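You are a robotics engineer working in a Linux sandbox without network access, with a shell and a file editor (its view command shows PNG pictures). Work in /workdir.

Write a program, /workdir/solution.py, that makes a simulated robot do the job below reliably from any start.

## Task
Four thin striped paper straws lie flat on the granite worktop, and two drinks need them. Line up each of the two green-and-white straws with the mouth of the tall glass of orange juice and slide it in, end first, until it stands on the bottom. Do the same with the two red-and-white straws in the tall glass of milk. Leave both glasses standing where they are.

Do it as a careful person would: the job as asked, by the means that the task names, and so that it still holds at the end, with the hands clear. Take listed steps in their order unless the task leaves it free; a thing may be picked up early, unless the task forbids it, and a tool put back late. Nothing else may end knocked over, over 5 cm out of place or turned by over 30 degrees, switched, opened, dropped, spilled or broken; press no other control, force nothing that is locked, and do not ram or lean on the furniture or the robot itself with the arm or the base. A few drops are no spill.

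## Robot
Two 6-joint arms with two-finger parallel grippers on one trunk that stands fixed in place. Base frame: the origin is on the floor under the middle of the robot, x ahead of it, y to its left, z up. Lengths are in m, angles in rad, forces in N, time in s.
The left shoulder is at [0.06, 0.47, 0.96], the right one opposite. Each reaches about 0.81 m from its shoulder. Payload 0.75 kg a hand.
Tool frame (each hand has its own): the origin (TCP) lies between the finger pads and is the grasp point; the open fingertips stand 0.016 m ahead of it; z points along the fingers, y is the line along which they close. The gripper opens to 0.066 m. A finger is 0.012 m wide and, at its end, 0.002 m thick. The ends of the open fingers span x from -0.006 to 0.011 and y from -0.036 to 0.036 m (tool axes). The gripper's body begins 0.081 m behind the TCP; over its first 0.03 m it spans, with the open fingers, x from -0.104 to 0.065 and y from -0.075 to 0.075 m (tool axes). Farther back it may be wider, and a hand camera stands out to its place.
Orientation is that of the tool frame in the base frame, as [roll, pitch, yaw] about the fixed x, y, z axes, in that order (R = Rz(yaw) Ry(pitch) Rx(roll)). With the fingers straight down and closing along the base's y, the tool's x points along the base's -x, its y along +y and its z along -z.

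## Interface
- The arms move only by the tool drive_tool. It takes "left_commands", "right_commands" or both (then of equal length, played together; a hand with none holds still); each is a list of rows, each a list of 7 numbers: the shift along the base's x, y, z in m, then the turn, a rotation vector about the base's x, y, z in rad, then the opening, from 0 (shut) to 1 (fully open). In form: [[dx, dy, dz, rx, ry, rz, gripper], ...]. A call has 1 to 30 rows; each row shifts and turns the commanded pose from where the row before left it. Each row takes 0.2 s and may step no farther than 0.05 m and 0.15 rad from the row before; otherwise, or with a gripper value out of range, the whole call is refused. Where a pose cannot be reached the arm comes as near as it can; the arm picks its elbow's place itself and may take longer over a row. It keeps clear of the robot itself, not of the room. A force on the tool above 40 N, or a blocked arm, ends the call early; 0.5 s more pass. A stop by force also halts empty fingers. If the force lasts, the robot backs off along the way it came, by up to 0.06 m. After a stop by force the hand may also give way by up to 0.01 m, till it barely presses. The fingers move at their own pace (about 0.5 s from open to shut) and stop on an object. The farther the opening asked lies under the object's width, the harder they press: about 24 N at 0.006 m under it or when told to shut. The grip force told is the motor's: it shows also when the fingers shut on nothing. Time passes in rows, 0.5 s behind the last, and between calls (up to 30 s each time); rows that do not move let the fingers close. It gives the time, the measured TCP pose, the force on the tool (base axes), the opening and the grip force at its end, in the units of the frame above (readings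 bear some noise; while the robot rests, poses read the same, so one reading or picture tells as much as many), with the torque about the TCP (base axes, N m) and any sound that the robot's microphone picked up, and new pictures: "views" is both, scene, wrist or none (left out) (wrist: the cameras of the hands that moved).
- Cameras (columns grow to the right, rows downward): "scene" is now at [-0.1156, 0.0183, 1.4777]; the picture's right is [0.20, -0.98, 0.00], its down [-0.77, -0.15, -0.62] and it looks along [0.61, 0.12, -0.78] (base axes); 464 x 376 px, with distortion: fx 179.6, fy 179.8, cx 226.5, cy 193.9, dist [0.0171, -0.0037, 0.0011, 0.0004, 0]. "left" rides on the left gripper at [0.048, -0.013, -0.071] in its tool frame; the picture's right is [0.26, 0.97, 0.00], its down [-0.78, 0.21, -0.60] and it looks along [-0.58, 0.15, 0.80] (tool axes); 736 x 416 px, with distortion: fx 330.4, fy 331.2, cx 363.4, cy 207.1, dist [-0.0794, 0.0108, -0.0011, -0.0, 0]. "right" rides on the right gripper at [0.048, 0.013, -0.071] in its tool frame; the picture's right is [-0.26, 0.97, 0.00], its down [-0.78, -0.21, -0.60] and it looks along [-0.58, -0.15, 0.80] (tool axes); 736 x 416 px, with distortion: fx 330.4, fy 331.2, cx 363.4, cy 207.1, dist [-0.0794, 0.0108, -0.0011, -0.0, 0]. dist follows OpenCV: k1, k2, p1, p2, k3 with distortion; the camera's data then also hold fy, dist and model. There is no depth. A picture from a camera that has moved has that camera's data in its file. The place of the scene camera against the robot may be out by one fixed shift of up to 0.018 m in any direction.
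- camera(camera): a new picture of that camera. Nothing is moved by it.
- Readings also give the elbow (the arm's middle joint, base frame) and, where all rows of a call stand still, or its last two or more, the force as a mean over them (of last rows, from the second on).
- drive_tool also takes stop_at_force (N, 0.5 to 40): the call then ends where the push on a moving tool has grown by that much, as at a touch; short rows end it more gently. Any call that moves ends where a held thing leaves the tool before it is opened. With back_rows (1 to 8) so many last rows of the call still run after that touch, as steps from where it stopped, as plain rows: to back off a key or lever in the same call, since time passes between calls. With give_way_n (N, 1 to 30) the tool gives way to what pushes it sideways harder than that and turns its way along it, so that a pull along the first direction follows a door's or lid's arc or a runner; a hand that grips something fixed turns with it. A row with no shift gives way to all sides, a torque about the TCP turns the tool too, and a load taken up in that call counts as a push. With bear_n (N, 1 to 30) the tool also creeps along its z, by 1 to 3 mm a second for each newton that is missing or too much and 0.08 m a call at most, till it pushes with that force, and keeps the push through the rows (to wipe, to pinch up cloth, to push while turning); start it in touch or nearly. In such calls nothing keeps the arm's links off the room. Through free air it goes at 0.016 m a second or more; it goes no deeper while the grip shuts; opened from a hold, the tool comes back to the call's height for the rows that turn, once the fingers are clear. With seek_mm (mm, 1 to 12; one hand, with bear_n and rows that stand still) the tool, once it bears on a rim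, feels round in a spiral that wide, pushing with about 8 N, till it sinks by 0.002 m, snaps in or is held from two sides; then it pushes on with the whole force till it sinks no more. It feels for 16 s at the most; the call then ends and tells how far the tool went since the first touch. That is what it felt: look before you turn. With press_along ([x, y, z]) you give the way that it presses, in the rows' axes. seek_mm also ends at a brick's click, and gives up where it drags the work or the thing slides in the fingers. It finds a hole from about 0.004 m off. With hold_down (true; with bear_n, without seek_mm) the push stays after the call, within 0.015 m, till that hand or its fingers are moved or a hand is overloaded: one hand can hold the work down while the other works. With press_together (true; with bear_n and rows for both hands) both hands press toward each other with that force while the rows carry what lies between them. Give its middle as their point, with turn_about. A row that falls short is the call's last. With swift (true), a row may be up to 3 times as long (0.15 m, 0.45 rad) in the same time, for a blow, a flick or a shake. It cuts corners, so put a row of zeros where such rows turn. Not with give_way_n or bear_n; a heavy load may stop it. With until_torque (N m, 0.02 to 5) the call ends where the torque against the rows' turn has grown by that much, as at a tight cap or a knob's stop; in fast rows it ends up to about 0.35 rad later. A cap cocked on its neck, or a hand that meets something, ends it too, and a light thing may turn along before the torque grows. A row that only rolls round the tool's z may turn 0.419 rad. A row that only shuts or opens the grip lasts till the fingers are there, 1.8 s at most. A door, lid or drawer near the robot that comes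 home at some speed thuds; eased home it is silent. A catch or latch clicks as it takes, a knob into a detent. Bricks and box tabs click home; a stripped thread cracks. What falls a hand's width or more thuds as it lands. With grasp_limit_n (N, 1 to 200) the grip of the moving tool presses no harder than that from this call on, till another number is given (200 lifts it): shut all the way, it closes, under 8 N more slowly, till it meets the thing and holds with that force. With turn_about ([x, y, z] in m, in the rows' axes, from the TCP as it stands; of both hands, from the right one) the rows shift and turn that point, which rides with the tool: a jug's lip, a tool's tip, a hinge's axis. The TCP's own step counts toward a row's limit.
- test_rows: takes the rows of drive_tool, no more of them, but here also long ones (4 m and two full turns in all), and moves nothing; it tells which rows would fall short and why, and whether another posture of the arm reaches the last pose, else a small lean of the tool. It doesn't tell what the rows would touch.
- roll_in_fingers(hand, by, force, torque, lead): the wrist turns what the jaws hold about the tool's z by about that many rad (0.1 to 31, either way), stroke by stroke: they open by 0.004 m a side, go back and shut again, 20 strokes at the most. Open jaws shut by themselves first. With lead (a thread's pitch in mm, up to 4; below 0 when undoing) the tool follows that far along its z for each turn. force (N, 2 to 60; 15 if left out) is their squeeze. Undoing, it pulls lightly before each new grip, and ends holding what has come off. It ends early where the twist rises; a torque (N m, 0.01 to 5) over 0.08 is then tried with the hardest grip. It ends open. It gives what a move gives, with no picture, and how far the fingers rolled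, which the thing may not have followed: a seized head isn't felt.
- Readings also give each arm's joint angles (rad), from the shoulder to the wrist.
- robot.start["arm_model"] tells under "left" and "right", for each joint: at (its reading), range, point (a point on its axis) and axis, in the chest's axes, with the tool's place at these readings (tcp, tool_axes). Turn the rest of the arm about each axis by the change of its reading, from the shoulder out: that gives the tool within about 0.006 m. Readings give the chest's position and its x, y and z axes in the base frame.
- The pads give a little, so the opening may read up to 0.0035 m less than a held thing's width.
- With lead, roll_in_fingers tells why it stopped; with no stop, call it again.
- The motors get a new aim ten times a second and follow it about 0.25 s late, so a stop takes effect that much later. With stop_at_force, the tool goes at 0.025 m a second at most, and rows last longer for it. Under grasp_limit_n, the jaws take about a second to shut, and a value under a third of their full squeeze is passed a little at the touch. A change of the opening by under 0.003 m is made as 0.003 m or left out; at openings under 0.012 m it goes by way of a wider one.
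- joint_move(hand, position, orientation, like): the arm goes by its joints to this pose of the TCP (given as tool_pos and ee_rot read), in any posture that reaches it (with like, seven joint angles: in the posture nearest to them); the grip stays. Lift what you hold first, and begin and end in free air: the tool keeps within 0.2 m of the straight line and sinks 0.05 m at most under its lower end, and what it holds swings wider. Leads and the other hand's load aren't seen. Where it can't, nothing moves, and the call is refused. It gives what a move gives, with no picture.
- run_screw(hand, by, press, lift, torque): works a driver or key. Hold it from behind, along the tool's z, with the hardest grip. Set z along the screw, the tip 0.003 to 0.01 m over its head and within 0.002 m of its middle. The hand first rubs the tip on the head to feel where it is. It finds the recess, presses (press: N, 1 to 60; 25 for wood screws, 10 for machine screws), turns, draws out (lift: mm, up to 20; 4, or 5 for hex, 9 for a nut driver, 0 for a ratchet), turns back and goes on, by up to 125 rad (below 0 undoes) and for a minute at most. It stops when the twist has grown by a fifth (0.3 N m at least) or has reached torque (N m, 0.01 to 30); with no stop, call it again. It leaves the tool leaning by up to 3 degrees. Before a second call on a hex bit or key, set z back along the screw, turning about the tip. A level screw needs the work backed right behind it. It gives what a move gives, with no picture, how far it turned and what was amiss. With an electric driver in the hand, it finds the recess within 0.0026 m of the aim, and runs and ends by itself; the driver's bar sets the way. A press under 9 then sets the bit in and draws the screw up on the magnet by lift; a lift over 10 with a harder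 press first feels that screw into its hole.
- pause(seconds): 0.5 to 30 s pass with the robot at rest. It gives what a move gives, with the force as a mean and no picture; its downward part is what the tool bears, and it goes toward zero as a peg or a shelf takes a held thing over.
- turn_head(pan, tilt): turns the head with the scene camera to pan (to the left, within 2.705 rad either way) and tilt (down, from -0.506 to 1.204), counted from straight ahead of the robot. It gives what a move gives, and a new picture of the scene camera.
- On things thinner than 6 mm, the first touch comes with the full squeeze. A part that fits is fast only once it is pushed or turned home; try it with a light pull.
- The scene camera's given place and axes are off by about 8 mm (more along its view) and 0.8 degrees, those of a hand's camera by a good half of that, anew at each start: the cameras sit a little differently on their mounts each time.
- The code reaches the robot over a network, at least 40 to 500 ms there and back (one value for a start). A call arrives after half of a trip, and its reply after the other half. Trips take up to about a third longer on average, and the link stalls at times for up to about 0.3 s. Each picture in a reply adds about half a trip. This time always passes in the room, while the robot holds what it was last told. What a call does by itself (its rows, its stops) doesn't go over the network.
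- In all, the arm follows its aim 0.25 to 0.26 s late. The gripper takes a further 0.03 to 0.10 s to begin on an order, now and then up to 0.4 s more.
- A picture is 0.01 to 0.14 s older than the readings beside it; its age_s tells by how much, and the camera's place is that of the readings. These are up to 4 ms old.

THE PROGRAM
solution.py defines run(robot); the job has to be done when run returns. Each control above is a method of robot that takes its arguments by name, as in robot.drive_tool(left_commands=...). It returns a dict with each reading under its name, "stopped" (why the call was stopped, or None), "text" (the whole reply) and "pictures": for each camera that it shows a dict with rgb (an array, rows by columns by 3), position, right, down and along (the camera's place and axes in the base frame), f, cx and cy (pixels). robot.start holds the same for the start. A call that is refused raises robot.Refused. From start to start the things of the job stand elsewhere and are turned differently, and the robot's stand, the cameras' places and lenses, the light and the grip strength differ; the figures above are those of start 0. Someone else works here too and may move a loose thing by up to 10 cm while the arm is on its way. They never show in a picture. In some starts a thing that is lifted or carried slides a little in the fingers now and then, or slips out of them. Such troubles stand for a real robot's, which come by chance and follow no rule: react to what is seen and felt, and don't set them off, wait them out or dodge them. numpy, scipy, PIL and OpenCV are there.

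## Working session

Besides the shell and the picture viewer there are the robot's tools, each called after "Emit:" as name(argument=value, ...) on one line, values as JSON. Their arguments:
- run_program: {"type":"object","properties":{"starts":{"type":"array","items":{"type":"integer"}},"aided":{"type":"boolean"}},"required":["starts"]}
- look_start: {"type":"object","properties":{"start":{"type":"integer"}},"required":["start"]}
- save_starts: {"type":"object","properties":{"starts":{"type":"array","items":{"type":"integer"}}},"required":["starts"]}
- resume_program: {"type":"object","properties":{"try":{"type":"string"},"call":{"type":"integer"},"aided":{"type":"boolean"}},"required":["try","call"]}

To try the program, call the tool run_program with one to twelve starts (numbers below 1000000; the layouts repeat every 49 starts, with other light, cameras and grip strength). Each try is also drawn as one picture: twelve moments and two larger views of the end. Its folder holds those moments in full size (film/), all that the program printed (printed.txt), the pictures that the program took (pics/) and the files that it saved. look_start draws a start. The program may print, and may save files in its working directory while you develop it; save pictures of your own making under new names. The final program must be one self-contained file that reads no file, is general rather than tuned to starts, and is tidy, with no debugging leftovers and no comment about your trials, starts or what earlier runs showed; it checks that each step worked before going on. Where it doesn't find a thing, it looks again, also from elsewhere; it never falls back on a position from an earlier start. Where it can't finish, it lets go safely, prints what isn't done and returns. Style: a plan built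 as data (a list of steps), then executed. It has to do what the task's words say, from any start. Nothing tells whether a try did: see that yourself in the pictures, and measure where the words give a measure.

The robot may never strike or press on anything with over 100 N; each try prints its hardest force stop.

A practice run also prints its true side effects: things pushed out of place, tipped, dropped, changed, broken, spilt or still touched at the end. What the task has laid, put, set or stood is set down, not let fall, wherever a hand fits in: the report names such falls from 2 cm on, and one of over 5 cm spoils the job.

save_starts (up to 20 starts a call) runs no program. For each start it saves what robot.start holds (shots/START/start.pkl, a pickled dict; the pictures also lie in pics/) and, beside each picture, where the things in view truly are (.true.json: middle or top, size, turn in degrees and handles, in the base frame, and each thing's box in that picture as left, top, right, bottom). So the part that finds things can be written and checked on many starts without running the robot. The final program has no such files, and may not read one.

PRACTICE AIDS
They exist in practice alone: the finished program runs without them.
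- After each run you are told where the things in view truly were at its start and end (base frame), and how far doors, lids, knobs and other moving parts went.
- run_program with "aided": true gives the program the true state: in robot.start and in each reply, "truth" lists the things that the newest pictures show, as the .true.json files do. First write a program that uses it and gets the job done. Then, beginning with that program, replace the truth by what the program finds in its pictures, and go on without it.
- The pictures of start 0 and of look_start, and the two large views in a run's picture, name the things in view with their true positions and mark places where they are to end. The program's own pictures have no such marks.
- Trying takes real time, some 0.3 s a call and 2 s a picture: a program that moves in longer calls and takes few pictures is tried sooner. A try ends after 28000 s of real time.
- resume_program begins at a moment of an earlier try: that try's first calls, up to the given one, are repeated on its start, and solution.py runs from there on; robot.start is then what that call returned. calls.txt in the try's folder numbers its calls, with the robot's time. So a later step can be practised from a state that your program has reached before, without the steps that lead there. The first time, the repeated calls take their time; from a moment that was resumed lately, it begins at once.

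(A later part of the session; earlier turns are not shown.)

```bash
cd /workdir; cat src/c_views.py src/d_find.py
```

```text
# ---------------------------------------------------------------- pictures and the map

MAP_CORNER, MAP_SIZE, CELL = np.array([0.15, -0.66]), (520, 900), 0.0015


def camera_pose(picture):
    axes = np.array([picture["right"], picture["down"], picture["along"]], float).T
    return np.array(picture["position"], float), Rotation.from_matrix(axes).as_matrix()


def map_points(cells, height=TOP):
    """Points of the base frame for map cells (row, column)."""
    flat = MAP_CORNER + CELL * np.asarray(cells, float)
    return np.concatenate([flat, np.full(flat.shape[:-1] + (1,), height)], -1)


def map_lookup(layer, points):
    cells = np.round((points[..., :2] - MAP_CORNER) / CELL).astype(int)
    return layer[np.clip(cells[..., 0], 0, MAP_SIZE[0] - 1), np.clip(cells[..., 1], 0, MAP_SIZE[1] - 1)]


MAP_CELLS = np.moveaxis(np.indices(MAP_SIZE), 0, -1)


def blur(image, sigma):
    return cv2.GaussianBlur(image, (0, 0), sigma)


def disc(radius):
    return cv2.getStructuringElement(cv2.MORPH_ELLIPSE, (2 * int(radius) + 1,) * 2)


def sample(image, pixels):
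    """Values of a picture at pixel positions (..., 2); zero outside it."""
    flat = np.ascontiguousarray(pixels, np.float32).reshape(-1, pixels.shape[-2], 2)
    values = [cv2.remap(image, flat[i:i + 30000], None, cv2.INTER_LINEAR)
              for i in range(0, len(flat), 30000)]
    return np.concatenate(values).reshape(pixels.shape[:-1])


def roughness(shade, fine, coarse, window):
    """Local median of the detail between two scales, in thousandths."""
    detail = np.abs(blur(shade, fine) - blur(shade, coarse))
    return cv2.medianBlur(np.uint8(np.minimum(detail * 1000, 255)), window)


def peak_offset(grid, i, j):
    """Where between the cells the peak at (i, j) lies."""
    if not (0 < i < grid.shape[0] - 1 and 0 < j < grid.shape[1] - 1):
        return np.zeros(2)
    return np.array([0.5 * (a - c) / (a - 2 * b + c - 1e-9)
                     for a, b, c in (grid[i - 1:i + 2, j], grid[i, j - 1:j + 2])])


class Lens:
    def __init__(self, picture):
        self.focal = np.array([picture["f"], picture.get("fy", picture["f"])])
        self.centre = np.array([picture["cx"], picture["cy"]])
        self.distortion = np.array(picture.get("dist", np.zeros(5)), float)
        self.size = picture["rgb"].shape[1::-1]
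        # A coarse grid of unit rays, one for each square of 4 x 4 pixels.
        pixels = np.stack(np.meshgrid(*(np.arange(1.5, size, 4) for size in self.size)), -1)
        flat = cv2.undistortPoints(((pixels - self.centre) / self.focal).reshape(-1, 1, 2),
                                   np.eye(3), self.distortion).reshape(pixels.shape)
        self.rays = unit(np.concatenate([flat, np.ones_like(flat[..., :1])], -1))

    def pixels(self, points):
        """Pixel positions of points in the camera's frame."""
        depth = np.maximum(points[..., 2], 1e-4)
        x, y = points[..., 0] / depth, points[..., 1] / depth
        k1, k2, p1, p2 = self.distortion[:4]
        square = np.minimum(x * x + y * y, 4)
        scale = 1 + square * (k1 + k2 * square)
        bent = np.stack([x * scale + 2 * p1 * x * y + p2 * (square + 2 * x * x),
                         y * scale + 2 * p2 * x * y + p1 * (square + 2 * y * y)], -1)
        return np.clip(bent * self.focal + self.centre, -1e4, 1e4)


class View:
    """A picture of a hand's camera, with its pose and what each pixel looks like."""

    def __init__(self, arm, picture, other_arm):
        self.arm, self.lens = arm, arm.lens
        eye, eye_axes = camera_pose(picture)
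        tool_axes = eye_axes @ arm.mount[1].T
        self.read_joints = inverse(arm.hand, eye - tool_axes @ arm.mount[0], tool_axes)
        self.eye, self.axes = arm.camera(self.read_joints)

        centres, radii = other_arm.balls(other_arm.joints, other_arm.opening)
        towards = (centres - self.eye) @ self.axes
        tangent = np.sqrt(np.maximum((towards ** 2).sum(1) - radii ** 2, 0))
        hidden = arm.finger_mask(arm.opening) | (self.lens.rays @ towards.T > tangent).any(-1)
        self.clear = cv2.resize(np.float32(~hidden), self.lens.size, interpolation=cv2.INTER_LINEAR)

        colour = picture["rgb"].astype(np.float32) + 8
        self.shade = np.log(colour.mean(2))
        grain, speckle = (roughness(self.shade, *scale) for scale in ((1.0, 4.0, 15), (0.8, 1.6, 7)))
        light = cv2.medianBlur(picture["rgb"].max(2), 11)
        grainy = (grain > 14) & (light > 0.4 * np.percentile(light, 90)) & (self.clear > 0.5)
        grey = np.median(colour[grainy] if grainy.sum() > 500 else colour.reshape(-1, 3), axis=0)
        red, green, blue = np.moveaxis(colour / grey, -1, 0)
        tint = blur(np.abs(np.log(red / blue)), 3.0)
        self.granite = cv2.erode(np.float32(grainy & (tint < 0.16)), disc(3))
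        self.looks = {
            "green": green - np.maximum(red, blue),
            "red": red - green - 2 * np.maximum(green - blue, 0),
            "juice": np.float32((green > 1.35 * blue) & (red > 1.05 * green) & (red > 0.6)),
            "milk": np.float32((speckle < 8) & (green > 0.7) & (tint < 0.3)),
            "rim": np.clip(cv2.morphologyEx(self.shade, cv2.MORPH_BLACKHAT, disc(4)), 0, 0.9)}

    def pixels(self, points):
        return self.lens.pixels((points - self.eye) @ self.axes)

    def sees(self, points):
        return sample(self.clear, self.pixels(points))

    def flatten(self):
        """Lay the granite's grain out on the map, as this view's pose has it."""
        points = map_points(MAP_CELLS)
        pixels = self.pixels(points)
        footprint = ((points - self.eye) ** 2).sum(-1) / (self.eye[2] - TOP) / self.lens.focal[0]
        self.covered = np.float32((sample(self.granite, pixels) > 0.5) & (footprint < 0.004))
        shade = sample(blur(self.shade, 0.7), pixels) * self.covered
        fine, coarse = (blur(shade, s) / (blur(self.covered, s) + 1e-6) for s in (0.8, 5.0))
        self.grain = (fine - coarse) * self.covered

    def rays_to(self, cells):
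        return unit((map_points(cells) - self.eye) @ self.axes)

    def hits(self, rays):
        """Where rays meet the worktop, and how that moves with the camera's pose."""
        rays = rays @ self.axes.T
        spans = rays * ((TOP - self.eye[2]) / rays[:, 2:])
        by_shift = np.eye(3)[:2] - (rays[:, :2] / rays[:, 2:])[:, :, None] * UP
        by_turn = np.cross(spans[:, None, :], by_shift)
        return (self.eye + spans)[:, :2], np.concatenate([by_shift, by_turn], -1)


def match_grain(first, second, reach, half=11):
    """Rays of two views to the same patches of granite, searched within `reach` cells."""
    whole = cv2.erode(first.covered, np.ones((2 * half - 3,) * 2)) * second.covered
    edge = half + reach
    cells = np.argwhere(whole[edge:-edge:12, edge:-edge:12]) * 12 + edge
    found = []
    for i, j in cells[::len(cells) // 80 + 1]:
        fit = cv2.matchTemplate(second.grain[i - edge:i + edge + 1, j - edge:j + edge + 1],
                                first.grain[i - half:i + half + 1, j - half:j + half + 1],
                                cv2.TM_CCOEFF_NORMED)
        u, v = np.unravel_index(fit.argmax(), fit.shape)
        if fit[u, v] > 0.55 and min(u, v) > 0 and max(u, v) < 2 * reach:
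            du, dv = peak_offset(fit, u, v)
            found.append((i, j, i + u + du - reach, j + v + dv - reach))
    if len(found) < 8:
        return None
    found = np.array(found)
    warp, agree = cv2.findHomography(found[:, :2], found[:, 2:], cv2.RANSAC, 1.3)
    if warp is None or agree.sum() < 8:
        return None
    found = found[agree.ravel() > 0]
    return first.rays_to(found[:, :2]), second.rays_to(found[:, 2:])


class Worktop:
    """Ties the views together by the granite, which also calibrates the arms."""

    POSE_SPREAD = np.array([0.0012] * 3 + [0.004] * 3)

    def __init__(self, arms, views):
        self.arms, self.survey, self.views = list(arms), list(views), list(views)
        for reach in (40, 8, 3):
            for view in views:
                view.flatten()
            self.ties = self.tie(itertools.combinations(views, 2), reach)
            self.adjust()
        if len({view for tie in self.ties for view in tie[:2]}) < 0.7 * len(views):
            raise Trouble("the pictures of the worktop do not fit together")
        for view in views:
            view.flatten()
        total = sum(view.grain for view in views)
        bare = np.zeros(MAP_SIZE, np.uint8)
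        for view in views:
            rest = total - view.grain
            energy = blur(view.grain ** 2, 3.0) * blur(rest ** 2, 3.0)
            bare |= blur(view.grain * rest, 3.0) > 0.7 * np.sqrt(energy + 1e-6)
        bare = cv2.morphologyEx(bare, cv2.MORPH_OPEN, disc(0.006 / CELL))
        bare = cv2.morphologyEx(bare, cv2.MORPH_CLOSE, disc(0.012 / CELL))
        # Distance from each cell to what is not bare granite, and to what of that is behind the edge.
        self.room = cv2.distanceTransform(bare, cv2.DIST_L2, 5) * CELL
        before_edge = 1 - np.maximum.accumulate(bare, axis=0)
        self.to_clutter = cv2.distanceTransform(bare | before_edge, cv2.DIST_L2, 5) * CELL

    @staticmethod
    def tie(pairs, reach):
        matches = [(first, second, match_grain(first, second, reach)) for first, second in pairs]
        return [(first, second, *rays) for first, second, rays in matches if rays]

    def add(self, view):
        self.views.append(view)
        view.flatten()
        self.ties += self.tie([(view, known) for known in self.survey], 8)
        self.adjust()
        view.covered = view.grain = None

    def adjust(self):
        """Least squares for all camera poses and both arms' errors."""
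        poses = 6 * len(self.views)
        slot = {view: np.arange(6 * i, 6 * i + 6) for i, view in enumerate(self.views)}
        slot.update({arm: poses + np.arange(15 * i, 15 * i + 15) for i, arm in enumerate(self.arms)})
        for _ in range(4):
            normal, gradient = np.zeros((poses + 30,) * 2), np.zeros(poses + 30)

            def include(owners, slope, miss):
                index = np.concatenate([slot[owner] for owner in owners])
                normal[np.ix_(index, index)] += slope.T @ slope
                gradient[index] += slope.T @ miss

            for arm in self.arms:
                include([arm], np.diag(1 / arm.ERROR_SPREAD), arm.errors / arm.ERROR_SPREAD)
                own = [view for view in self.views if view.arm is arm]
                misses = np.array([self.pose_misses(arm, own, arm.errors + step)
                                   for step in np.vstack([np.zeros(15), 1e-5 * np.eye(15)])])
                for i, view in enumerate(own):
                    slope = np.c_[np.eye(6), (misses[1:, i] - misses[0, i]).T / 1e-5]
                    include([view, arm], slope / self.POSE_SPREAD[:, None],
                            misses[0, i] / self.POSE_SPREAD)
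            for first, second, rays, other_rays in self.ties:
                (spots, slope), (others, other_slope) = first.hits(rays), second.hits(other_rays)
                miss = spots - others
                weight = 1 / (0.001 * (1 + (miss ** 2).sum(1, keepdims=True) / 0.001 ** 2) ** 0.25)
                slope = np.concatenate([slope, -other_slope], -1) * weight[:, :, None]
                include([first, second], slope.reshape(-1, 12), (miss * weight).ravel())

            step = -np.linalg.solve(normal, gradient)
            for arm in self.arms:
                arm.errors = arm.errors + step[slot[arm]]
            for view in self.views:
                view.eye = view.eye + step[slot[view][:3]]
                view.axes = turn(step[slot[view][3:]]) @ view.axes

    @staticmethod
    def pose_misses(arm, views, errors):
        eyes, axes = arm.camera(np.array([view.read_joints for view in views]), errors)
        return np.c_[np.array([view.eye for view in views]) - eyes,
                     turn_between(axes, np.array([view.axes for view in views]))]


# ---------------------------------------------------------------- finding things

def find_glass(views, drink, near=None):
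    """Middle of the mouth of the glass with this drink, or None.  The rim shows as a dark ring."""
    off_rim = np.hypot(*(np.indices((57, 57)) - 28)) * CELL - RIM_RADIUS
    ring, flanks = np.exp(-(off_rim / 0.0015) ** 2), np.exp(-((abs(off_rim) - 0.005) / 0.002) ** 2)
    ring, flanks = ring / ring.sum(), flanks / flanks.sum()
    dark, seen = 0, 0
    for view in views:
        pixels = view.pixels(map_points(MAP_CELLS, RIM))
        clear = sample(view.clear, pixels)
        dark, seen = dark + sample(view.looks["rim"], pixels) * clear, seen + clear
    score = cv2.filter2D(dark, -1, ring - flanks) / np.sqrt(cv2.filter2D(seen, -1, ring) + 0.5)
    if near is not None:
        score[np.linalg.norm(map_points(MAP_CELLS, RIM) - near, axis=-1) > 0.13] = 0
    peaks = np.argwhere((score == cv2.dilate(score, disc(8))) & (score > 0.11))
    body = np.concatenate([0.017 * heading(np.arange(8) * np.pi / 4) + UP * height
                           for height in np.linspace(BOTTOM + 0.01, LEVEL - 0.005, 3)])
    for i, j in sorted(peaks, key=lambda cell: -score[tuple(cell)])[:12]:
        points = map_points((i, j), 0.0) + body
        clear = np.array([view.sees(points) for view in views])
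        filled = np.array([sample(view.looks[drink], view.pixels(points)) for view in views])
        if clear.sum() > 8 and (filled * clear).sum() > 0.35 * clear.sum():
            return map_points(np.array([i, j]) + peak_offset(score, i, j), RIM)
    return None


def straw_evidence(view, colour, ends, above=0.0):
    """How straws with these ends (..., 2, 3) fit a view.

    Gives, for each stripe's length of them, whether it is in sight and whether it stands out
    in this colour, and for each straw how well the stripes keep their known pitch.
    """
    axis = unit(ends[..., 1:, :] - ends[..., :1, :])
    lengths = (np.arange(88) + 0.5) * STRAW_LENGTH / 88
    points = ends[..., :1, :] + lengths[:, None] * axis
    across = STRAW_RADIUS * unit(np.cross(axis, view.eye - ends[..., :1, :]))
    face = view.pixels(points + np.cross(across, axis))
    edge = view.pixels(points + np.cross(across, axis) + across) - face

    def per_stripe(values):
        return values.reshape(values.shape[:-1] + (22, 4)).mean(-1)

    inner, other_inner, outer, other_outer = (
        per_stripe(sample(view.looks[colour], face + k * edge)) for k in (0.5, -0.5, 2.0, -2.0))
    contrast = (inner + other_inner) / 2 - np.maximum(outer, other_outer)
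    clear = sample(view.clear, face) * (points[..., 2] > above)
    shade = sample(view.shade, face)
    ripple = (shade - np.repeat(per_stripe(shade), 4, -1)) * clear
    ripple /= np.repeat(np.sqrt(per_stripe(ripple ** 2) + 0.05 ** 2), 4, -1)
    stripes = np.abs((ripple * np.exp(2j * np.pi * lengths / STRIPE_PITCH)).mean(-1)) * np.sqrt(2)
    return per_stripe(clear), contrast / (np.abs(contrast) + 0.05), stripes


def straw_score(views, colour, ends, above=0.0):
    total = 0
    for view in views:
        clear, coloured, stripes = straw_evidence(view, colour, ends, above)
        total = total + (clear * (coloured - 0.15)).mean(-1) + 0.5 * stripes
    return total


def straw_shown(views, colour, ends, above=0.0):
    """The share of this straw that the views bear out, and the share that they deny."""
    clear, coloured, _ = (np.array(part) for part in
                          zip(*(straw_evidence(view, colour, ends, above) for view in views)))
    shown = ((clear > 0.7) & (coloured > 0.35)).any(0)
    return shown.mean(), ((clear > 0.7).any(0) & ~shown).mean()


def best_fit(score, guesses, rounds=14):
    """Improve on the best of the guesses by mixing them (differential evolution)."""
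    random = np.random.default_rng(1)
    scores = np.concatenate([score(guesses[i:i + 500]) for i in range(0, len(guesses), 500)])
    for _ in range(rounds):
        best = np.argsort(-scores)[:24]
        guesses, scores = guesses[best], scores[best]
        base, first, second = guesses[random.integers(0, [[8], [24], [24]], (3, 120))]
        mixed = base + random.uniform(0.1, 1.0, (120, 1)) * (first - second)
        mixed += 0.15 * guesses.std(0) * random.standard_normal(mixed.shape)
        guesses, scores = np.vstack([guesses, mixed]), np.r_[scores, score(mixed)]
    return guesses[scores.argmax()]


def scatter(middle, spread, count):
    return middle + spread * np.random.default_rng(0).standard_normal((count, len(middle)))


def lying_ends(x, y, yaw, height=TOP + STRAW_RADIUS):
    middle = np.stack([x, y, height + 0 * x], -1)[..., None, :]
    return middle + np.array([[-0.5], [0.5]]) * STRAW_LENGTH * heading(yaw)[..., None, :]


def refine_lying(views, colour, ends):
    """The straw on the worktop that fits the views best near these ends, or None."""
    views = [view for view in views if view.sees(along(ends, 10)).mean() > 0.15]
    if not views:
        return None
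    middle, axis = ends.mean(0), unit(ends[1] - ends[0])
    yaw = np.arctan2(axis[1], axis[0])

    def place(fit):
        shift, aside, swing = np.moveaxis(fit, -1, 0)
        return lying_ends(middle[0] + shift * axis[0] - aside * axis[1],
                          middle[1] + shift * axis[1] + aside * axis[0], yaw + swing)

    fit = best_fit(lambda fit: straw_score(views, colour, place(fit)) - 0.3 * np.abs(fit[:, 0]),
                   scatter(np.zeros(3), [0.015, 0.002, 0.02], 300), rounds=7)
    shown, denied = straw_shown(views, colour, place(fit))
    striped = max(straw_evidence(view, colour, place(fit))[2] for view in views)
    return place(fit) if shown > 0.4 and denied < 0.3 and striped > 0.25 else None


def find_lying(views, colour):
    """Ends of all straws of this colour that lie on the worktop in these views."""
    points = map_points(MAP_CELLS, TOP + STRAW_RADIUS)
    ridge, seen = 0, 0
    for view in views:
        pixels = view.pixels(points)
        clear = sample(view.clear, pixels)
        coloured = blur(sample(view.looks[colour], pixels) * clear, 1.5)
        thin = cv2.morphologyEx(np.maximum(coloured, 0), cv2.MORPH_TOPHAT, disc(6))
        ridge, seen = ridge + np.minimum(thin, 0.12), seen + clear
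    ridge = ridge / (seen + 0.2)
    spots, weights = points[ridge > 0.03], ridge[ridge > 0.03]
    straws = []
    for _ in range(5):
        if len(spots) < 60:
            break
        ends = strongest_bar(spots, weights)
        straw = refine_lying(views, colour, ends)
        if straw is not None and not any(same_straw(straw, known) for known in straws):
            straws.append(straw)
        rest = distance_to_segment(spots, ends if straw is None else straw) > 0.008
        spots, weights = spots[rest], weights[rest]
    return straws


def strongest_bar(spots, weights):
    """Ends of the straw-sized bar that covers most of the weighted spots."""
    best, step = (0, None), np.array([STRAW_LENGTH / 33, 0.002])
    for yaw in np.radians(np.arange(180)):
        axes = about(2, yaw)[:2, :2]
        flat = spots[:, :2] @ axes
        low = flat.min(0) - 17 * step
        cells = ((flat - low) / step).astype(int)
        grid = np.zeros(cells.max(0) + 18, np.float32)
        np.add.at(grid, tuple(cells.T), weights)
        grid = cv2.boxFilter(grid, -1, (3, 33), normalize=False, borderType=cv2.BORDER_CONSTANT)
        if grid.max() > best[0]:
            cell = np.array(np.unravel_index(grid.argmax(), grid.shape))
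            best = grid.max(), lying_ends(*(axes @ (low + (cell + 0.5) * step)), yaw)
    return best[1]


def same_straw(ends, other):
    return distance_to_segment(along(ends, 9), other)[2:-2].max() < 0.008


def find_held(views, colour, pose, expected):
    """Ends (tool frame; the gripped end first) of the straw in the fingers, or None."""
    axis = unit(expected[1] - expected[0])
    pitch = np.arctan2(axis[2], -axis[0])
    stub = (GRIP - expected[0]) @ axis

    def place(fit):
        stub, pitch, depth, aside, skew = np.moveaxis(fit, -1, 0)
        axis = unit(np.stack([-np.cos(pitch), skew, np.sin(pitch)], -1))
        middle = GRIP + np.stack([depth * np.sin(pitch), aside, depth * np.cos(pitch)], -1)
        lengths = np.stack([-stub, STRAW_LENGTH - stub], -1)[..., None]
        return middle[..., None, :] + lengths * axis[..., None, :]

    def score(fit):
        prior = (fit[:, 2] / 0.006) ** 2 + (fit[:, 3] / 0.004) ** 2 + (fit[:, 4] / 0.05) ** 2
        return straw_score(views, colour, pose[0] + place(fit) @ pose[1].T) - 0.02 * prior

    middle = np.array([stub, pitch, 0, 0, 0])
    fit = best_fit(score, np.vstack([scatter(middle, [0.005, 0.05, 0.003, 0.0015, 0.012], 1500),
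                                     scatter(middle, [0.02, 0.4, 0.004, 0.0015, 0.012], 3500)]), 20)
    shown, denied = straw_shown(views, colour, pose[0] + place(fit) @ pose[1].T)
    return place(fit) if shown > 0.5 and denied < 0.3 else None


def find_standing(views, colour, mouth):
    """Ends (the foot first) of the straws of this colour, up to two, that are in the glass."""
    above, straws = LEVEL + 0.01, []

    def place(fit):
        foot = mouth + np.concatenate([fit[..., :2], BOTTOM - RIM + fit[..., 4:]], -1)
        crossing = mouth + np.concatenate([fit[..., 2:4], 0 * fit[..., 4:]], -1)
        return np.stack([foot, foot + STRAW_LENGTH * unit(crossing - foot)], -2)

    def score(fit):
        ends = place(fit)
        radii = np.stack([np.hypot(fit[:, 0], fit[:, 1]), np.hypot(fit[:, 2], fit[:, 3])])
        amiss = np.maximum(radii - BORE_RADIUS, 0).sum(0) + np.maximum(-0.005 - fit[:, 4], 0)
        for known in straws:
            apart = distance_to_segment(along(np.swapaxes(ends, 0, 1), 7)[2:], known)
            amiss = amiss + 3 * np.maximum(0.006 - apart, 0).mean(0)
        return straw_score(views, colour, ends, above) - 40 * amiss

    random = np.random.default_rng(2)
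    feet = BORE_RADIUS * np.sqrt(random.uniform(size=(4000, 1))) * heading(random.uniform(0, 7, 4000))
    leans = random.uniform(0.022, BORE_RADIUS, (4000, 1)) * heading(random.uniform(0, 7, 4000))
    guesses = np.c_[feet[:, :2], leans[:, :2], random.exponential(0.008, 4000)]
    for _ in range(2):
        ends = place(best_fit(score, guesses, 20))
        shown, denied = straw_shown(views, colour, ends, above)
        if shown < 0.35 or denied > 0.4 * shown:
            break
        straws.append(ends)
    return straws
```

```bash
cd /workdir; cat src/e_plan.py; cat dev/hook.py
```

```text
# ---------------------------------------------------------------- choosing the moves

PINCH_OPENING, RELEASE_OPENING, PINCH_FORCE = 0.026, 0.018, 8
HOVER, ENTRY_HEIGHT = 0.06, 0.03


def shortfall(value, wanted):
    """Cost that is zero from `wanted` upward and one at zero."""
    return (np.maximum(wanted - value, 0) / wanted) ** 2


def frame(first, second):
    """Axes whose first is `first` and whose second is as near to `second` as can be."""
    third = unit(np.cross(first, second))
    return np.stack(np.broadcast_arrays(first, np.cross(third, first), third), -1)


def holding_pose(load, far_end, axis, pointing):
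    """Tool pose that puts the held straw's free end at `far_end`, its gripped end toward `axis`."""
    axes = frame(axis, pointing) @ frame(unit(load[0] - load[1]), UP).T
    return far_end - axes @ load[1], axes


@dataclass
class Grasp:
    arm: Arm
    straw: np.ndarray
    pose: tuple
    load: np.ndarray
    cost: float


@dataclass
class Insertion:
    """The way of the straw's foot from over the mouth to the bottom, and how it leans."""
    feet: np.ndarray
    leans: np.ndarray
    pointing: np.ndarray
    cost: float = 0.0

    def pose(self, load, share):
        foot, lean = (ends[0] + share * (ends[1] - ends[0]) for ends in (self.feet, self.leans))
        return holding_pose(load, foot, unit(lean), self.pointing)

    def retreat(self, load):
        position, axes = self.pose(load, 1.0)
        return position + 0.06 * UP - 0.04 * self.pointing, axes


class Scene:
    """Where the things are, and which moves fit between them."""

    def __init__(self, arms):
        self.arms = arms
        self.worktop = None
        self.glasses = {}
        self.lying = {colour: [] for colour in DRINKS}
        self.standing = {drink: [] for drink in DRINKS.values()}

    def other(self, arm):
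        return next(other for other in self.arms if other is not arm)

    def gaps(self, arm, joints, opening, load=None, other_poses=()):
        """Clearance of the arm from known things, from the other arm, from clutter and from the top."""
        centres, radii = arm.balls(joints, opening)
        hand = len(hand_balls(opening))
        if load is not None:
            position, axes = arm.pose(joints)
            straw = position[..., None, :] + along(load, 9) @ np.swapaxes(axes, -1, -2)
            centres, radii = np.concatenate([straw, centres], -2), np.r_[[0.005] * 9, radii]
            hand += 9
        height = centres[..., 2]
        things = np.ones(height.shape) if self.glasses else height - RIM
        for mouth in self.glasses.values():
            aside = np.linalg.norm(centres[..., :2] - mouth[:2], axis=-1) - GLASS_RADIUS
            things = np.minimum(things, np.hypot(np.maximum(aside, 0), np.maximum(height - RIM, 0)))
        for straw in itertools.chain(*self.standing.values()):
            things = np.minimum(things, distance_to_segment(centres, straw) - STRAW_RADIUS)

        robot = np.ones(height.shape)
        robot[..., :hand] = np.hypot(np.maximum(centres[..., :hand, 0] - 0.13, 0),
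                                     np.maximum(height[..., :hand] - 1.05, 0))
        other = self.other(arm)
        for other_joints in [other.joints, *other_poses]:
            tip, axes, elbow, wrist = forward(other.hand, other_joints)
            body = tip - 0.1 * axes[:, 2]
            for ends, radius in (((elbow, wrist), 0.05), ((wrist, tip), 0.05),
                                 ((body - 0.05 * axes[:, 0], body + 0.001 * axes[:, 0]), 0.085)):
                robot = np.minimum(robot, distance_to_segment(centres, ends) - radius)

        room = map_lookup(self.worktop.to_clutter, centres) if self.worktop else 0
        clutter = np.hypot(room, np.maximum(height - TOP - CLUTTER_HEIGHT, 0))
        return [(gap - radii).min(-1) for gap in (things, robot, clutter, height - TOP)]

    @staticmethod
    def strain(arm, joints):
        """Cost of joints near their limits; prohibitive beyond them."""
        read = joints - arm.errors[:6]
        margin = np.minimum(read - JOINT_LOW, JOINT_HIGH - read)
        near = shortfall(margin, np.array([0.2, 0.05, 0.3, 0.2, 0.15, 0.15])).sum(-1)
        return np.minimum(near, 20) + 100 * (margin.min(-1) < 0)

    def route(self, arm, goal):
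        """Joint angles to pass on the way to the goal, ending with it."""
        start, opening = arm.joints, max(arm.opening, arm.asked_opening)
        shares = np.linspace(0, 1, 37)
        blend = np.maximum(1 - np.abs(3 * shares[:, None] - np.arange(4)), 0)
        straight = along([start, goal], 4)

        def nodes(detour):
            return straight + np.pad(detour.reshape(-1, 2, 6), ((0, 0), (1, 1), (0, 0)))

        def clearance(joints):
            things, robot, clutter, top = self.gaps(arm, joints, opening, arm.load)
            return np.minimum(np.minimum(things, robot - 0.01), top), clutter

        def score(detour):
            joints = blend @ nodes(detour)
            firm, clutter = clearance(joints)
            steps = np.linalg.norm(np.diff(joints, axis=1) * [1, 1, 0.7, 0.3, 0.4, 0.2], axis=-1)
            risk = 30 * shortfall(firm, 0.05) + 6 * shortfall(clutter, 0.03)
            off_range = ~arm.reaches(nodes(detour)[:, 1:3]).all(-1)
            return -((steps * (1 + risk[:, 1:] + risk[:, :-1])).sum(-1) + 100 * off_range)

        detour = np.zeros(12)
        ends = clearance(np.array([start, goal]))[0]
        firm, clutter = clearance(blend @ straight)
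        if firm.min() < min(0.05, ends.min() - 0.001) or clutter.min() < min(0.02, *clutter[[0, -1]]):
            spread = np.tile([0.2, 0.25, 0.2, 0.3, 0.3, 0.5], 2)
            detour = best_fit(score, np.vstack([detour, scatter(detour, spread, 200),
                                                scatter(detour, spread / 3, 100)]), 8)
        if clearance(blend @ nodes(detour)[0])[0].min() < min(0.012, ends.min() - 0.004):
            raise Trouble("there is no free way for the %s arm" % arm.hand)
        return nodes(detour)[0, 1:]

    def pinch_cost(self, arm, position, axes, straw):
        """Cost of lowering the open fingers to these poses and of raising them again."""
        joints = arm.solve(position + np.array([0, HOVER / 2, HOVER])[:, None, None] * UP, axes)
        things, robot, clutter, _ = self.gaps(arm, joints, PINCH_OPENING)
        cost = self.strain(arm, joints) + 8 * shortfall(things, 0.035) + 2 * shortfall(clutter, 0.02)
        cost = (cost + 100 * ((things < 0.008) | (robot < 0.01))).max(0)
        for other in itertools.chain(*self.lying.values()):
            if other is not straw:
                for aside in (-0.5, 0, 0.5):
                    finger = position + axes @ (GRIP + [0, aside * PINCH_OPENING, 0])
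                    cost = cost + 10 * shortfall(distance_to_segment(finger, other), 0.018)
        return cost

    def grasps(self, arm, straw, stubs=(0.02, 0.027)):
        """The ways to pinch a lying straw, `stubs` from an end, the cheapest first."""
        end, stub, pitch, roll = (grid.ravel() for grid in np.meshgrid(
            [0, 1], stubs, np.radians([0, -10, 10, -20, 20, -30, 30]),
            np.radians([0, -8, 8, -15, 15, -22, 22])))
        axis = unit(straw[1 - end] - straw[end])
        axes = frame(-axis, -UP) @ about(0, roll - np.pi / 2) @ about(1, -pitch)
        position = straw[end] + stub[:, None] * axis - axes @ GRIP
        cost = (self.pinch_cost(arm, position, axes, straw) + (pitch / 0.35) ** 2 + (roll / 0.2) ** 2
                + 0.5 * (stub != stubs[0]))
        return [Grasp(arm, straw, (position[i], axes[i]),
                      (straw[[end[i], 1 - end[i]]] - position[i]) @ axes[i], cost[i])
                for i in np.argsort(cost) if cost[i] < 100]

    def insertion(self, arm, load, drink):
        """The cheapest way to slide the held straw into the glass, or None."""
        mouth, others = self.glasses[drink], self.standing[drink]
        outward = np.arctan2(*(mouth - SHOULDER[arm.hand])[1::-1])
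        shares = np.array([0, 0.18, 0.4, 0.6, 0.8, 1.0])[:, None, None]

        def build(choice):
            pointing = heading(outward + choice[..., 0])
            entry, crossing, seat = (choice[..., i:i + 1] * pointing
                                     + choice[..., i + 1:i + 2] * np.cross(UP, pointing)
                                     for i in (2, 4, 6))
            first, last = UP - choice[..., 1:2] * pointing, UP + (crossing - seat) / (RIM - BOTTOM)
            feet = np.array([mouth + entry + ENTRY_HEIGHT * first, mouth + seat + (BOTTOM - RIM) * UP])
            return Insertion(feet, np.array([first, last]), pointing)

        def cost(choice):
            way = build(choice)
            position, axes = way.pose(load, shares)
            joints = arm.solve(np.concatenate([position, [way.retreat(load)[0]]]), axes[[*range(6), 5]])
            things, robot, clutter, _ = self.gaps(arm, joints, RELEASE_OPENING)
            total = (self.strain(arm, joints) + 8 * shortfall(things, 0.022) + shortfall(clutter, 0.02)
                     + 100 * ((things < 0.003) | (robot < 0.01))).max(0)
            total += 100 * (np.abs(np.diff(joints, axis=0)).max((0, 2)) > 0.8)
            foot, top = (position + axes @ end for end in load[::-1])
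            to_rim = np.clip((RIM - foot[..., 2:]) / (top - foot)[..., 2:], 0, 1)
            for point, weight in ((foot, 4), (foot + to_rim * (top - foot), 6)):
                wall = BORE_RADIUS - STRAW_RADIUS - np.linalg.norm((point - mouth)[1:, :, :2], axis=-1)
                total += (weight * shortfall(wall, 0.022) + 100 * (wall < 0.004)).max(0)
            for other in others:
                apart = distance_to_segment(along([foot, top], 25), other).min((0, 1)) - 2 * STRAW_RADIUS
                total += 8 * shortfall(apart, 0.014)
            # The first straw is to tip away from the hand, which leaves room for the second.
            away = choice[:, 4] - choice[:, 6]
            total += (0.3 if others else 1.5) * np.minimum(shortfall(away, 0.012), 2)
            change = np.linalg.norm(way.leans[1] - way.leans[0], axis=-1)
            return total + 0.2 * choice[:, 0] ** 2 + 2 * choice[:, 1] ** 2 + 3 * change ** 2

        choice = best_fit(lambda choice: -cost(choice),
                          scatter(np.r_[0, 0.1, np.zeros(6)], [0.8, 0.15] + [0.007] * 6, 700), 12)
        way = build(choice)
        way.cost = cost(choice[None])[0]
        return way if way.cost < 100 else None

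    def best_grasp(self, straws, drink, arms):
        """The grasp of one of these straws from which it goes best into the glass, or None."""
        best, lowest, known = None, 40.0, {}
        options = [grasp for arm in arms for straw in straws for grasp in self.grasps(arm, straw)
                   if np.linalg.norm(self.glasses[drink] - SHOULDER[arm.hand]) < 0.85]
        for grasp in sorted(options, key=lambda grasp: grasp.cost):
            if grasp.cost + 1 > lowest:
                break
            key = (grasp.arm, *np.round(grasp.load[1] / 0.004))
            if key not in known:
                way = self.insertion(grasp.arm, grasp.load, drink)
                known[key] = way.cost if way else np.inf
            if grasp.cost + known[key] < lowest:
                best, lowest = grasp, grasp.cost + known[key]
        return best

    def resting_place(self, arm, load, drink):
        """Tool pose that lays the held straw on bare granite, where it can be taken for the glass."""
        x, y, yaw = (grid.ravel() for grid in np.meshgrid(
            np.arange(0.33, 0.6, 0.035), np.arange(-0.35, 0.36, 0.035), np.arange(16) * np.pi / 8))
        ends = lying_ends(x, y, yaw)
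        points = along(np.swapaxes(ends, 0, 1), 9)
        room = map_lookup(self.worktop.room, points).min(0)
        for other in itertools.chain(*self.lying.values()):
            room = np.minimum(room, distance_to_segment(points, other).min(0))
        for mouth in self.glasses.values():
            room = np.minimum(room, np.linalg.norm((points - mouth)[..., :2], axis=-1).min(0) - 0.05)
        position, axes = holding_pose(load, ends[:, 1], -heading(yaw), -UP)
        cost = self.pinch_cost(arm, position, axes, None) + 20 * shortfall(room, 0.06) + 100 * (room < 0.01)
        taker = min(self.arms, key=lambda one: np.linalg.norm(self.glasses[drink] - SHOULDER[one.hand]))
        reach = np.linalg.norm((ends - SHOULDER[taker.hand])[..., :2], axis=-1).min(1)
        best = np.argmin(cost + 60 * np.maximum(np.abs(reach - 0.42) - 0.08, 0))
        if cost[best] >= 100:
            raise Trouble("there is no place to lay the straw down")
        return position[best], axes[best]

    def viewpoint(self, arm, points, other_poses=(), avoid=()):
        """Joint angles from which the arm's camera sees these points well, away from `avoid`."""
        middle, (eye, eye_axes) = points.mean(0), arm.true_mount()
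        free = np.float32(~arm.finger_mask(FULL_OPENING))
        free = cv2.erode(free, disc(3), borderValue=0)
        other = self.other(arm)
        blockers, sizes = other.balls(other.joints, other.opening)
        inward = np.arctan2(*(middle - SHOULDER[arm.hand])[1::-1])

        def build(choice):
            bearing, dip, distance, roll, tip = np.moveaxis(choice, -1, 0)
            sight = np.cos(dip)[..., None] * heading(inward + bearing) - np.sin(dip)[..., None] * UP
            camera = frame(sight, -UP)[..., [2, 1, 0]] * [-1, 1, 1] @ about(2, roll) @ about(0, tip)
            axes, place = camera @ eye_axes.T, middle - distance[..., None] * sight
            return arm.solve(place - axes @ eye, axes), place, camera

        def cost(choice):
            joints, place, camera = build(choice)
            sights = points - place[:, None]
            seen = sample(free, (arm.lens.pixels(sights @ camera) - 1.5) / 4)
            towards = blockers - place[:, None]
            ahead = np.clip(towards @ np.swapaxes(unit(sights), 1, 2), 0,
                            np.linalg.norm(sights, axis=-1)[:, None])
            seen *= ((towards ** 2).sum(-1)[..., None] - ahead ** 2 > sizes[:, None] ** 2).all(1)
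            things, robot, clutter, top = self.gaps(arm, joints, FULL_OPENING, None, other_poses)
            total = 12 * (1 - seen.mean(-1)) + self.strain(arm, joints)
            for gap in (things, robot, clutter, top):
                total += 8 * shortfall(gap, 0.07) + 100 * (gap < 0.03)
            for old in avoid:
                total += 6 * shortfall(np.linalg.norm(place - old, axis=-1), 0.2)
            total += 3 * shortfall(place[:, 2] - RIM, 0.2) + 0.05 * np.abs(joints - arm.joints).sum(-1)
            return total + ((choice[:, 2] - 0.32) / 0.12) ** 2 + ((choice[:, 1] - 0.7) / 0.6) ** 2

        guesses = scatter(np.array([0, 0.7, 0.36, 0, 0]), [0.7, 0.25, 0.07, 2.0, 0.2], 1000)
        choice = best_fit(lambda choice: -cost(choice), guesses, 10)
        if cost(choice[None])[0] >= 100:
            raise Trouble("the %s camera finds no place to look from" % arm.hand)
        return build(choice)[0]


# ======== development hook ========
import pickle as _pk, traceback as _tb, time as _tm
_LOG=open('dev.txt','w');_EV=[];_ST={'t':0,'truth':None,'n':0}
def _w(*a):
    with np.printoptions(precision=4,suppress=True,linewidth=250): print('%6.1f'%_ST['t'],*a,file=_LOG,flush=True)
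class _Robot:
    def __init__(s,r): s._r=r;s.start=r.start;s.Refused=r.Refused;s.keep('start',{},r.start)
    def keep(s,name,kw,rep):
        d={k:v for k,v in rep.items() if k!='pictures'};d['pictures']={c:{k:v for k,v in p.items() if k!='rgb'} for c,p in (rep.get('pictures') or {}).items()}
        _EV.append((name,kw,d));_ST['t']=rep.get('t',_ST['t']);_ST['n']=len(_EV)-1
        if rep.get('truth'): _ST['truth']=rep['truth']
        tx=rep.get('text','')
        extra=[l for l in tx.split('\n') if not l.startswith(('t:','left','right','chest','head'))]
        if name=='drive_tool' and (rep.get('stopped') or extra): _w('   REPLY',rep.get('stopped'),extra)
    def __getattr__(s,name):
        f=getattr(s._r,name)
        def g(**kw):
            rep=f(**kw);s.keep(name,kw,rep);return rep
        return g
def _wrap(owner,name,after=None,before=None):
    f=owner[name] if isinstance(owner,dict) else getattr(owner,name)
    def g(*a,**k):
        if before: before(*a,**k)
        r=f(*a,**k)
        if after: after(r,*a,**k)
        return r
    if isinstance(owner,dict): owner[name]=g
    else: setattr(owner,name,g)
def _sent(r,job,arm,poses,*a,**k):
    p,R=arm.pose()
    _w('   #%d'%_ST['n'],arm.hand[0],'p',p,'lag',((arm.read[0]-arm.sent[0])*1e3).round(1),np.degrees(turn_between(arm.sent[1],arm.read[1])).round(1),'op',arm.opening,'' if arm.load is None else 'foot %s'%(p+R@arm.load[1]).round(4),'q',arm.joints.round(2))
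_wrap(Job,'send',_sent)
def _nudged(r,job,arm,p,R):
    pt=GRIP if arm.load is None else arm.load[1];n,A=arm.pose();_w('        miss',((n+A@pt-p-R@pt)*1e3).round(1),np.degrees(turn_between(R,A)).round(1))
_wrap(Job,'nudge',_nudged)
def _pic(v,job,arm):
    wt=job.scene.worktop;e,A=arm.camera(v.read_joints)
    _w('   #%d PIC'%_ST['n'],arm.hand,'ties',wt and sum(t[0] is v for t in wt.ties),'off',((v.eye-e)*1e3).round(1),np.degrees(turn_between(A,v.axes)).round(2));v.n=_ST['n']
    if wt:
        for t in _ST['truth'] or []:
            if t['name']=='paper straw' and (t['centre'][2]>.905): _w('        TRUE',t)
_wrap(Job,'picture',_pic)
for _n in [n for n in vars(Job) if n in 'survey pick_up pinch lay_down line_up slide_in let_go check_standing withdraw recover look_at park feel_down look_around take_stock reseat back_out'.split()]:
    _wrap(Job,_n,(lambda n:lambda r,*a,**k:r is not None and n=='feel_down' and _w('  touch at',r))(_n),(lambda n:lambda job,*a,**k:_w(n.upper(),[x for x in a if isinstance(x,(str,int))]))(_n))
_wrap(Job,'survey',lambda r,job:_w(job.scene.glasses,job.scene.lying,[(np.degrees(a.errors[:6]).round(1),(a.errors[6:9]*1e3).round(1)) for a in job.arms]))
_CALLS=[]
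def _vs(views): return [(v.n,v.arm.hand,v.eye,v.axes,v.arm.errors) for v in views]
def _rec(n):
    def after(r,views,*a,**k):
        _CALLS.append((n,_vs(views),a,k,r));_w('  ',n,[v.n for v in views],a[0],'->',None if r is None else np.array(r).round(4).tolist())
    return after
for _n in ('find_glass','find_held','find_standing','find_lying'): _wrap(globals(),_n,_rec(_n))
_wrap(Scene,'best_grasp',lambda g,*a,**k:_w('   grasp',g and (g.arm.hand,round(g.cost,2),g.pose[0],g.pose[1][:,2],g.load.round(4).tolist())))
_wrap(Job,'line_up',lambda r,job,*a:_w('   way cost',job.way.cost,'feet',(job.way.feet-job.scene.glasses[DRINKS[a[0]]]).round(4).tolist(),'leans',job.way.leans.round(2).tolist(),'pointing',job.way.pointing))
_run=run;_print=print
def print(*a,**k):
    if 'file' not in k: _w('PRINT',*a)
    _print(*a,**k)
def run(robot):
    try: _run(_Robot(robot))
    except Exception: _w(_tb.format_exc());raise
    finally: _w('END cpu',_tm.process_time());_pk.dump((_EV,_CALLS),open('log.pkl','wb'))
```

```bash
cd /workdir; cat src/f_job.py
```

```text
# ---------------------------------------------------------------- doing the job

# Joint readings of the left arm; the right one mirrors them.
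PARK = np.array([0.19, -0.52, 1.57, 0.0, 2.05, 0.19])
SURVEY = np.array([[-0.40, -0.37, 1.50, 0, 1.96, -0.35], [-0.82, 0.29, 0.81, 0, 1.89, 0.10],
                   [-0.74, 0.35, 0.65, 0, 1.74, -1.70], [-0.27, -0.17, 1.36, 0, 1.31, 2.70],
                   [-0.70, 0.39, 0.63, 0, 1.27, 2.40]])


def mirrored(joints, arm):
    side = SIDE[arm.hand]
    return joints * [side, 1, 1, side, 1, side]


def glass_outline(mouth):
    ring = GLASS_RADIUS * heading(np.arange(6) * np.pi / 3)
    return np.concatenate([mouth + ring, mouth + ring[::2] + (BOTTOM + 0.02 - RIM) * UP])


class Job:
    """The steps of the plan, and the moves and looks that they are made of."""

    def __init__(self, robot):
        self.robot = robot
        self.arms = [Arm(hand, robot.start) for hand in SIDE]
        self.scene = Scene(self.arms)
        self.worker = self.arms[0]
        self.way = None

    # -- moves

    def send(self, arm, poses, opening=None):
        """Command these tool poses (as the arm reads them), one after the other."""
        arm.asked_opening = arm.asked_opening if opening is None else opening
        grip = min(arm.asked_opening / FULL_OPENING, 1.0)
        rows = []
        for position, axes in poses:
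            shift, spin = position - arm.sent[0], turn_between(arm.sent[1], axes)
            count = int(max(np.linalg.norm(shift) / 0.04, np.linalg.norm(spin) / 0.13)) + 1
            rows += [[*map(float, np.r_[shift, spin] / count), float(grip)]] * count
            arm.sent = position, axes
        for first in range(0, len(rows), 30):
            reply = self.robot.drive_tool(**{arm.hand + "_commands": rows[first:first + 30]},
                                          grasp_limit_n=PINCH_FORCE)
            for each in self.arms:
                each.update(reply)
            if reply["stopped"] or "out of reach" in reply["text"]:
                arm.sent = arm.read
                raise Trouble("the %s arm stopped: %s" % (arm.hand, reply["stopped"] or "out of reach"))

    def grip(self, arm, opening):
        self.send(arm, [arm.sent], opening)

    def sweep(self, arm, nodes, opening=None):
        """Move evenly through these joint readings."""
        poses, last = [], inverse(arm.hand, *arm.sent)
        for node in nodes:
            positions, axes, _, _ = forward(arm.hand, along([last, node], 41))
            length = np.linalg.norm(np.diff(positions, axis=0), axis=1).max() * 40
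            angle = np.linalg.norm(turn_between(axes[:-1], axes[1:]), axis=1).max() * 40
            count = int(max(length / 0.039, angle / 0.128, np.abs(node - last).max() / 0.2)) + 1
            poses += zip(*forward(arm.hand, along([last, node], count + 1)[1:])[:2])
            last = node
        self.send(arm, poses, opening)

    def travel(self, arm, joints, opening=None):
        """Go to these true joint angles by a free way."""
        arm.asked_opening = arm.asked_opening if opening is None else opening
        self.sweep(arm, self.scene.route(arm, joints) - arm.errors[:6])

    def park(self, arm):
        joints = mirrored(PARK, arm) + arm.errors[:6]
        if np.abs(arm.joints - joints).max() > 0.2:
            self.travel(arm, joints, FULL_OPENING)

    def nudge(self, arm, position, axes):
        """Move the command by what the tool lacks to this true pose, which makes up for its sag."""
        wanted = forward(arm.hand, arm.solve(position, axes) - arm.errors[:6])
        lead = np.clip(arm.sent[0] - arm.read[0], -0.03, 0.03)
        twist = np.clip(turn_between(arm.read[1], arm.sent[1]), -0.08, 0.08)
        self.send(arm, [(wanted[0] + lead, turn(twist) @ wanted[1])])

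    def settle(self, arm, position, axes, tries=3):
        """Nudge until the fingertips, or the free end of a held straw, are where they belong."""
        point = GRIP if arm.load is None else arm.load[1]
        for _ in range(tries):
            now, now_axes = arm.pose()
            miss = position + axes @ point - now - now_axes @ point
            if np.hypot(*miss[:2]) < 0.002 and abs(miss[2]) < 0.008:
                break
            self.nudge(arm, position, axes)

    def feel_down(self, arm, position, axes):
        """Lower the tool toward this pose until it bears on something, then take the load off."""
        free_lag = arm.read[0][2] - arm.sent[0][2]
        for _ in range(16):
            height = arm.pose()[0][2] - position[2]
            self.nudge(arm, position + (height - 0.004) * UP, axes)
            height = arm.pose()[0][2] - position[2]
            pressed = arm.read[0][2] - arm.sent[0][2] - free_lag
            if pressed > (0.003 if height < 0.004 else 0.009) or height < -0.006:
                self.send(arm, [(arm.sent[0] + (max(pressed, 0) + 0.001) * UP, arm.sent[1])])
                return height
            free_lag += min(pressed, 0)
        raise Trouble("the %s hand does not come down" % arm.hand)

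    def lower_to_top(self, arm, position, axes):
        for height in (0.03, 0.011):
            self.settle(arm, position + height * UP, axes, 2)
        height = self.feel_down(arm, position, axes)
        if height > 0.008:
            raise Trouble("the fingers met something over the worktop")

    def rise(self, arm, height):
        position, axes = arm.pose()
        self.nudge(arm, position + height * UP, axes)

    # -- looks

    def picture(self, arm):
        picture = self.robot.camera(camera=arm.hand)["pictures"][arm.hand]
        view = View(arm, picture, self.scene.other(arm))
        if self.scene.worktop:
            self.scene.worktop.add(view)
        return view

    def look_at(self, arm, points, other_poses=(), avoid=()):
        self.travel(arm, self.scene.viewpoint(arm, points, other_poses, avoid), FULL_OPENING)
        return self.picture(arm)

    def look_around(self, swing=0.0):
        """Pictures of the whole worktop from both hands; `swing` shifts the places they are taken from."""
        views = []
        for arm in self.arms:
            self.park(self.scene.other(arm))
            for joints in SURVEY + swing * np.array([1, -0.3, 0, 0, 0, -1]):
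                self.travel(arm, mirrored(joints, arm) + arm.errors[:6], FULL_OPENING)
                views.append(self.picture(arm))
        return views

    def note_lying(self, views, colour):
        """Bring the list of lying straws up to date with these views."""
        straws = []
        for straw in self.scene.lying[colour]:
            refined = refine_lying(views, colour, straw)
            if refined is not None or straw_shown(views, colour, straw)[1] < 0.25:
                straws.append(straw if refined is None else refined)
        self.scene.lying[colour] = straws + [
            straw for straw in find_lying(views, colour)
            if not any(same_straw(straw, known) for known in straws)]

    def note_glasses(self, views):
        for drink, mouth in self.scene.glasses.items():
            found = find_glass(views, drink, mouth)
            if found is not None:
                self.scene.glasses[drink] = found
                self.scene.standing[drink] = [ends + found - mouth for ends in self.scene.standing[drink]]

    def holds_straw(self, arm):
        return arm.asked_opening == 0 and 0.002 < arm.opening < 0.008

    def measure_load(self, views, colour):
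        arm = self.worker
        load = find_held(views, colour, arm.pose(), arm.load) if self.holds_straw(arm) else None
        if load is None:
            raise Trouble("the straw is not in the fingers")
        arm.load = load

    # -- steps

    def survey(self):
        for arm in self.arms:
            park = mirrored(PARK, arm)
            self.sweep(arm, [np.r_[arm.joints[0], park[1:5], arm.joints[5]], park], FULL_OPENING)
        views = []
        for swing in (0.0, 0.2, -0.2):
            self.scene.worktop = None
            views += self.look_around(swing)
            self.scene.worktop = Worktop(self.arms, views)
            glasses = {drink: find_glass(views, drink) for drink in DRINKS.values()}
            self.scene.lying = {colour: find_lying(views, colour) for colour in DRINKS}
            if (all(mouth is not None for mouth in glasses.values())
                    and all(len(straws) >= 2 for straws in self.scene.lying.values())):
                break
        if any(mouth is None for mouth in glasses.values()):
            raise Trouble("a glass was not found")
        self.scene.glasses = glasses

    def pick_up(self, colour):
        if self.holds_straw(self.worker):
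            return
        scene, drink = self.scene, DRINKS[colour]
        if not scene.lying[colour]:
            self.note_lying(self.look_around(), colour)
        if not scene.lying[colour]:
            raise Trouble("no %s straw was found" % colour)
        for arm in self.arms:
            self.park(arm)
        grasp = scene.best_grasp(scene.lying[colour], drink, self.arms)
        if grasp is None:
            grasps = [grasp for arm in self.arms for straw in scene.lying[colour]
                      for grasp in scene.grasps(arm, straw, (0.03, 0.06, 0.09, 0.12))]
            if not grasps:
                raise Trouble("no %s straw is within reach" % colour)
            self.pinch(min(grasps, key=lambda grasp: grasp.cost), colour)
            self.lay_down(colour)
            return self.pick_up(colour)
        self.pinch(grasp, colour)

    def pinch(self, grasp, colour):
        arm = self.worker = grasp.arm
        position, axes = grasp.pose
        self.travel(arm, arm.solve(position + HOVER * UP, axes), PINCH_OPENING)
        self.settle(arm, position + HOVER * UP, axes, 1)
        view = self.picture(arm)
        straw = refine_lying([view], colour, grasp.straw)
        if straw is None or np.abs(straw - grasp.straw).max() > 0.012:
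            self.note_lying([view], colour)
            raise Trouble("the straw is not where it was")
        axes = about(2, np.cross(unit(grasp.straw[1] - grasp.straw[0]), unit(straw[1] - straw[0]))[2]) @ axes
        nearer = np.linalg.norm(straw - position, axis=1).argmin()
        position = straw[nearer] - axes @ grasp.load[np.linalg.norm(grasp.load, axis=1).argmin()]
        self.lower_to_top(arm, position, axes)
        self.send(arm, [arm.sent] * 5, 0.0)
        if not self.holds_straw(arm):
            raise Trouble("the fingers missed the straw")
        arm.load = grasp.load
        self.scene.lying[colour] = [each for each in self.scene.lying[colour] if each is not grasp.straw]
        self.rise(arm, HOVER + 0.01)
        self.measure_load([self.picture(arm)], colour)

    def lay_down(self, colour):
        arm = self.worker
        self.park(self.scene.other(arm))
        position, axes = self.scene.resting_place(arm, arm.load, DRINKS[colour])
        self.travel(arm, arm.solve(position + HOVER * UP, axes))
        self.lower_to_top(arm, position, axes)
        self.scene.lying[colour].append(position + arm.load @ axes.T)
        self.grip(arm, PINCH_OPENING)
        arm.load = None
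        self.rise(arm, HOVER + 0.01)
        self.note_lying([self.picture(arm)], colour)

    def line_up(self, colour):
        arm, scene, drink = self.worker, self.scene, DRINKS[colour]
        watcher = scene.other(arm)
        self.way = scene.insertion(arm, arm.load, drink)
        if self.way is None:
            self.lay_down(colour)
            raise Trouble("the straw does not go in as it is held")
        self.travel(arm, arm.solve(*self.way.pose(arm.load, 0.0)))
        self.settle(arm, *self.way.pose(arm.load, 0.0))
        position, axes = arm.pose()
        points = np.r_[glass_outline(scene.glasses[drink]), position + along(arm.load, 7)[2:] @ axes.T]
        ahead = [arm.solve(*self.way.pose(arm.load, 1.0)), arm.solve(*self.way.retreat(arm.load))]
        seen = self.look_at(watcher, points, ahead)
        mouth = find_glass([seen], drink, scene.glasses[drink])
        if mouth is None:
            raise Trouble("the glass of %s is not in sight" % drink)
        shift = mouth - scene.glasses[drink]
        self.note_glasses([seen])
        self.measure_load([seen, self.picture(arm)], colour)
        if np.linalg.norm(shift) > 0.01:
            raise Trouble("the glass of %s has moved" % drink)
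        self.way.feet += shift
        self.settle(arm, *self.way.pose(arm.load, 0.0))

    def slide_in(self, colour):
        arm, way = self.worker, self.way
        for share in (0.1, 0.25, 0.45, 0.65, 0.82, 0.93):
            self.settle(arm, *way.pose(arm.load, share), 2)
        if abs(self.feel_down(arm, *way.pose(arm.load, 1.0))) > 0.012:
            raise Trouble("the straw stopped short of the bottom")

    def let_go(self, colour):
        arm = self.worker
        retreat = self.way.retreat(arm.load)
        self.send(arm, [arm.sent] * 3, RELEASE_OPENING)
        arm.load = None
        self.nudge(arm, *retreat)
        self.grip(arm, FULL_OPENING)

    def check_standing(self, colour, count):
        drink = DRINKS[colour]
        views = [self.picture(arm) for arm in self.arms]
        self.scene.standing[drink] = find_standing(views, colour, self.scene.glasses[drink])
        if len(self.scene.standing[drink]) < count:
            raise Trouble("the straw is not seen in the glass")

    def withdraw(self):
        for arm in self.arms:
            self.park(arm)

    def recover(self):
        arm = self.worker
        if not self.holds_straw(arm):
            arm.load = None
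            self.grip(arm, PINCH_OPENING)
        if arm.pose()[0][2] < TOP + HOVER:
            self.rise(arm, HOVER)


def build_plan():
    """The stages of the job: a name, and steps that are begun anew if one of them fails."""
    plan = [("survey the worktop", [("survey",)])]
    for colour, drink in DRINKS.items():
        for count in (1, 2):
            steps = [(action, colour) for action in ("pick_up", "line_up", "slide_in", "let_go")]
            plan.append(("stand %s straw %d in the %s" % (colour, count, drink),
                         steps + [("check_standing", colour, count)]))
    return plan + [("take the hands clear", [("withdraw",)])]


def run(robot):
    job = Job(robot)
    for name, steps in build_plan():
        for _ in range(3):
            try:
                for action, *arguments in steps:
                    getattr(job, action)(*arguments)
                break
            except Trouble as trouble:
                print("%s: %s" % (name, trouble))
                job.recover()
        else:
            print("not done:", name)
            return
```

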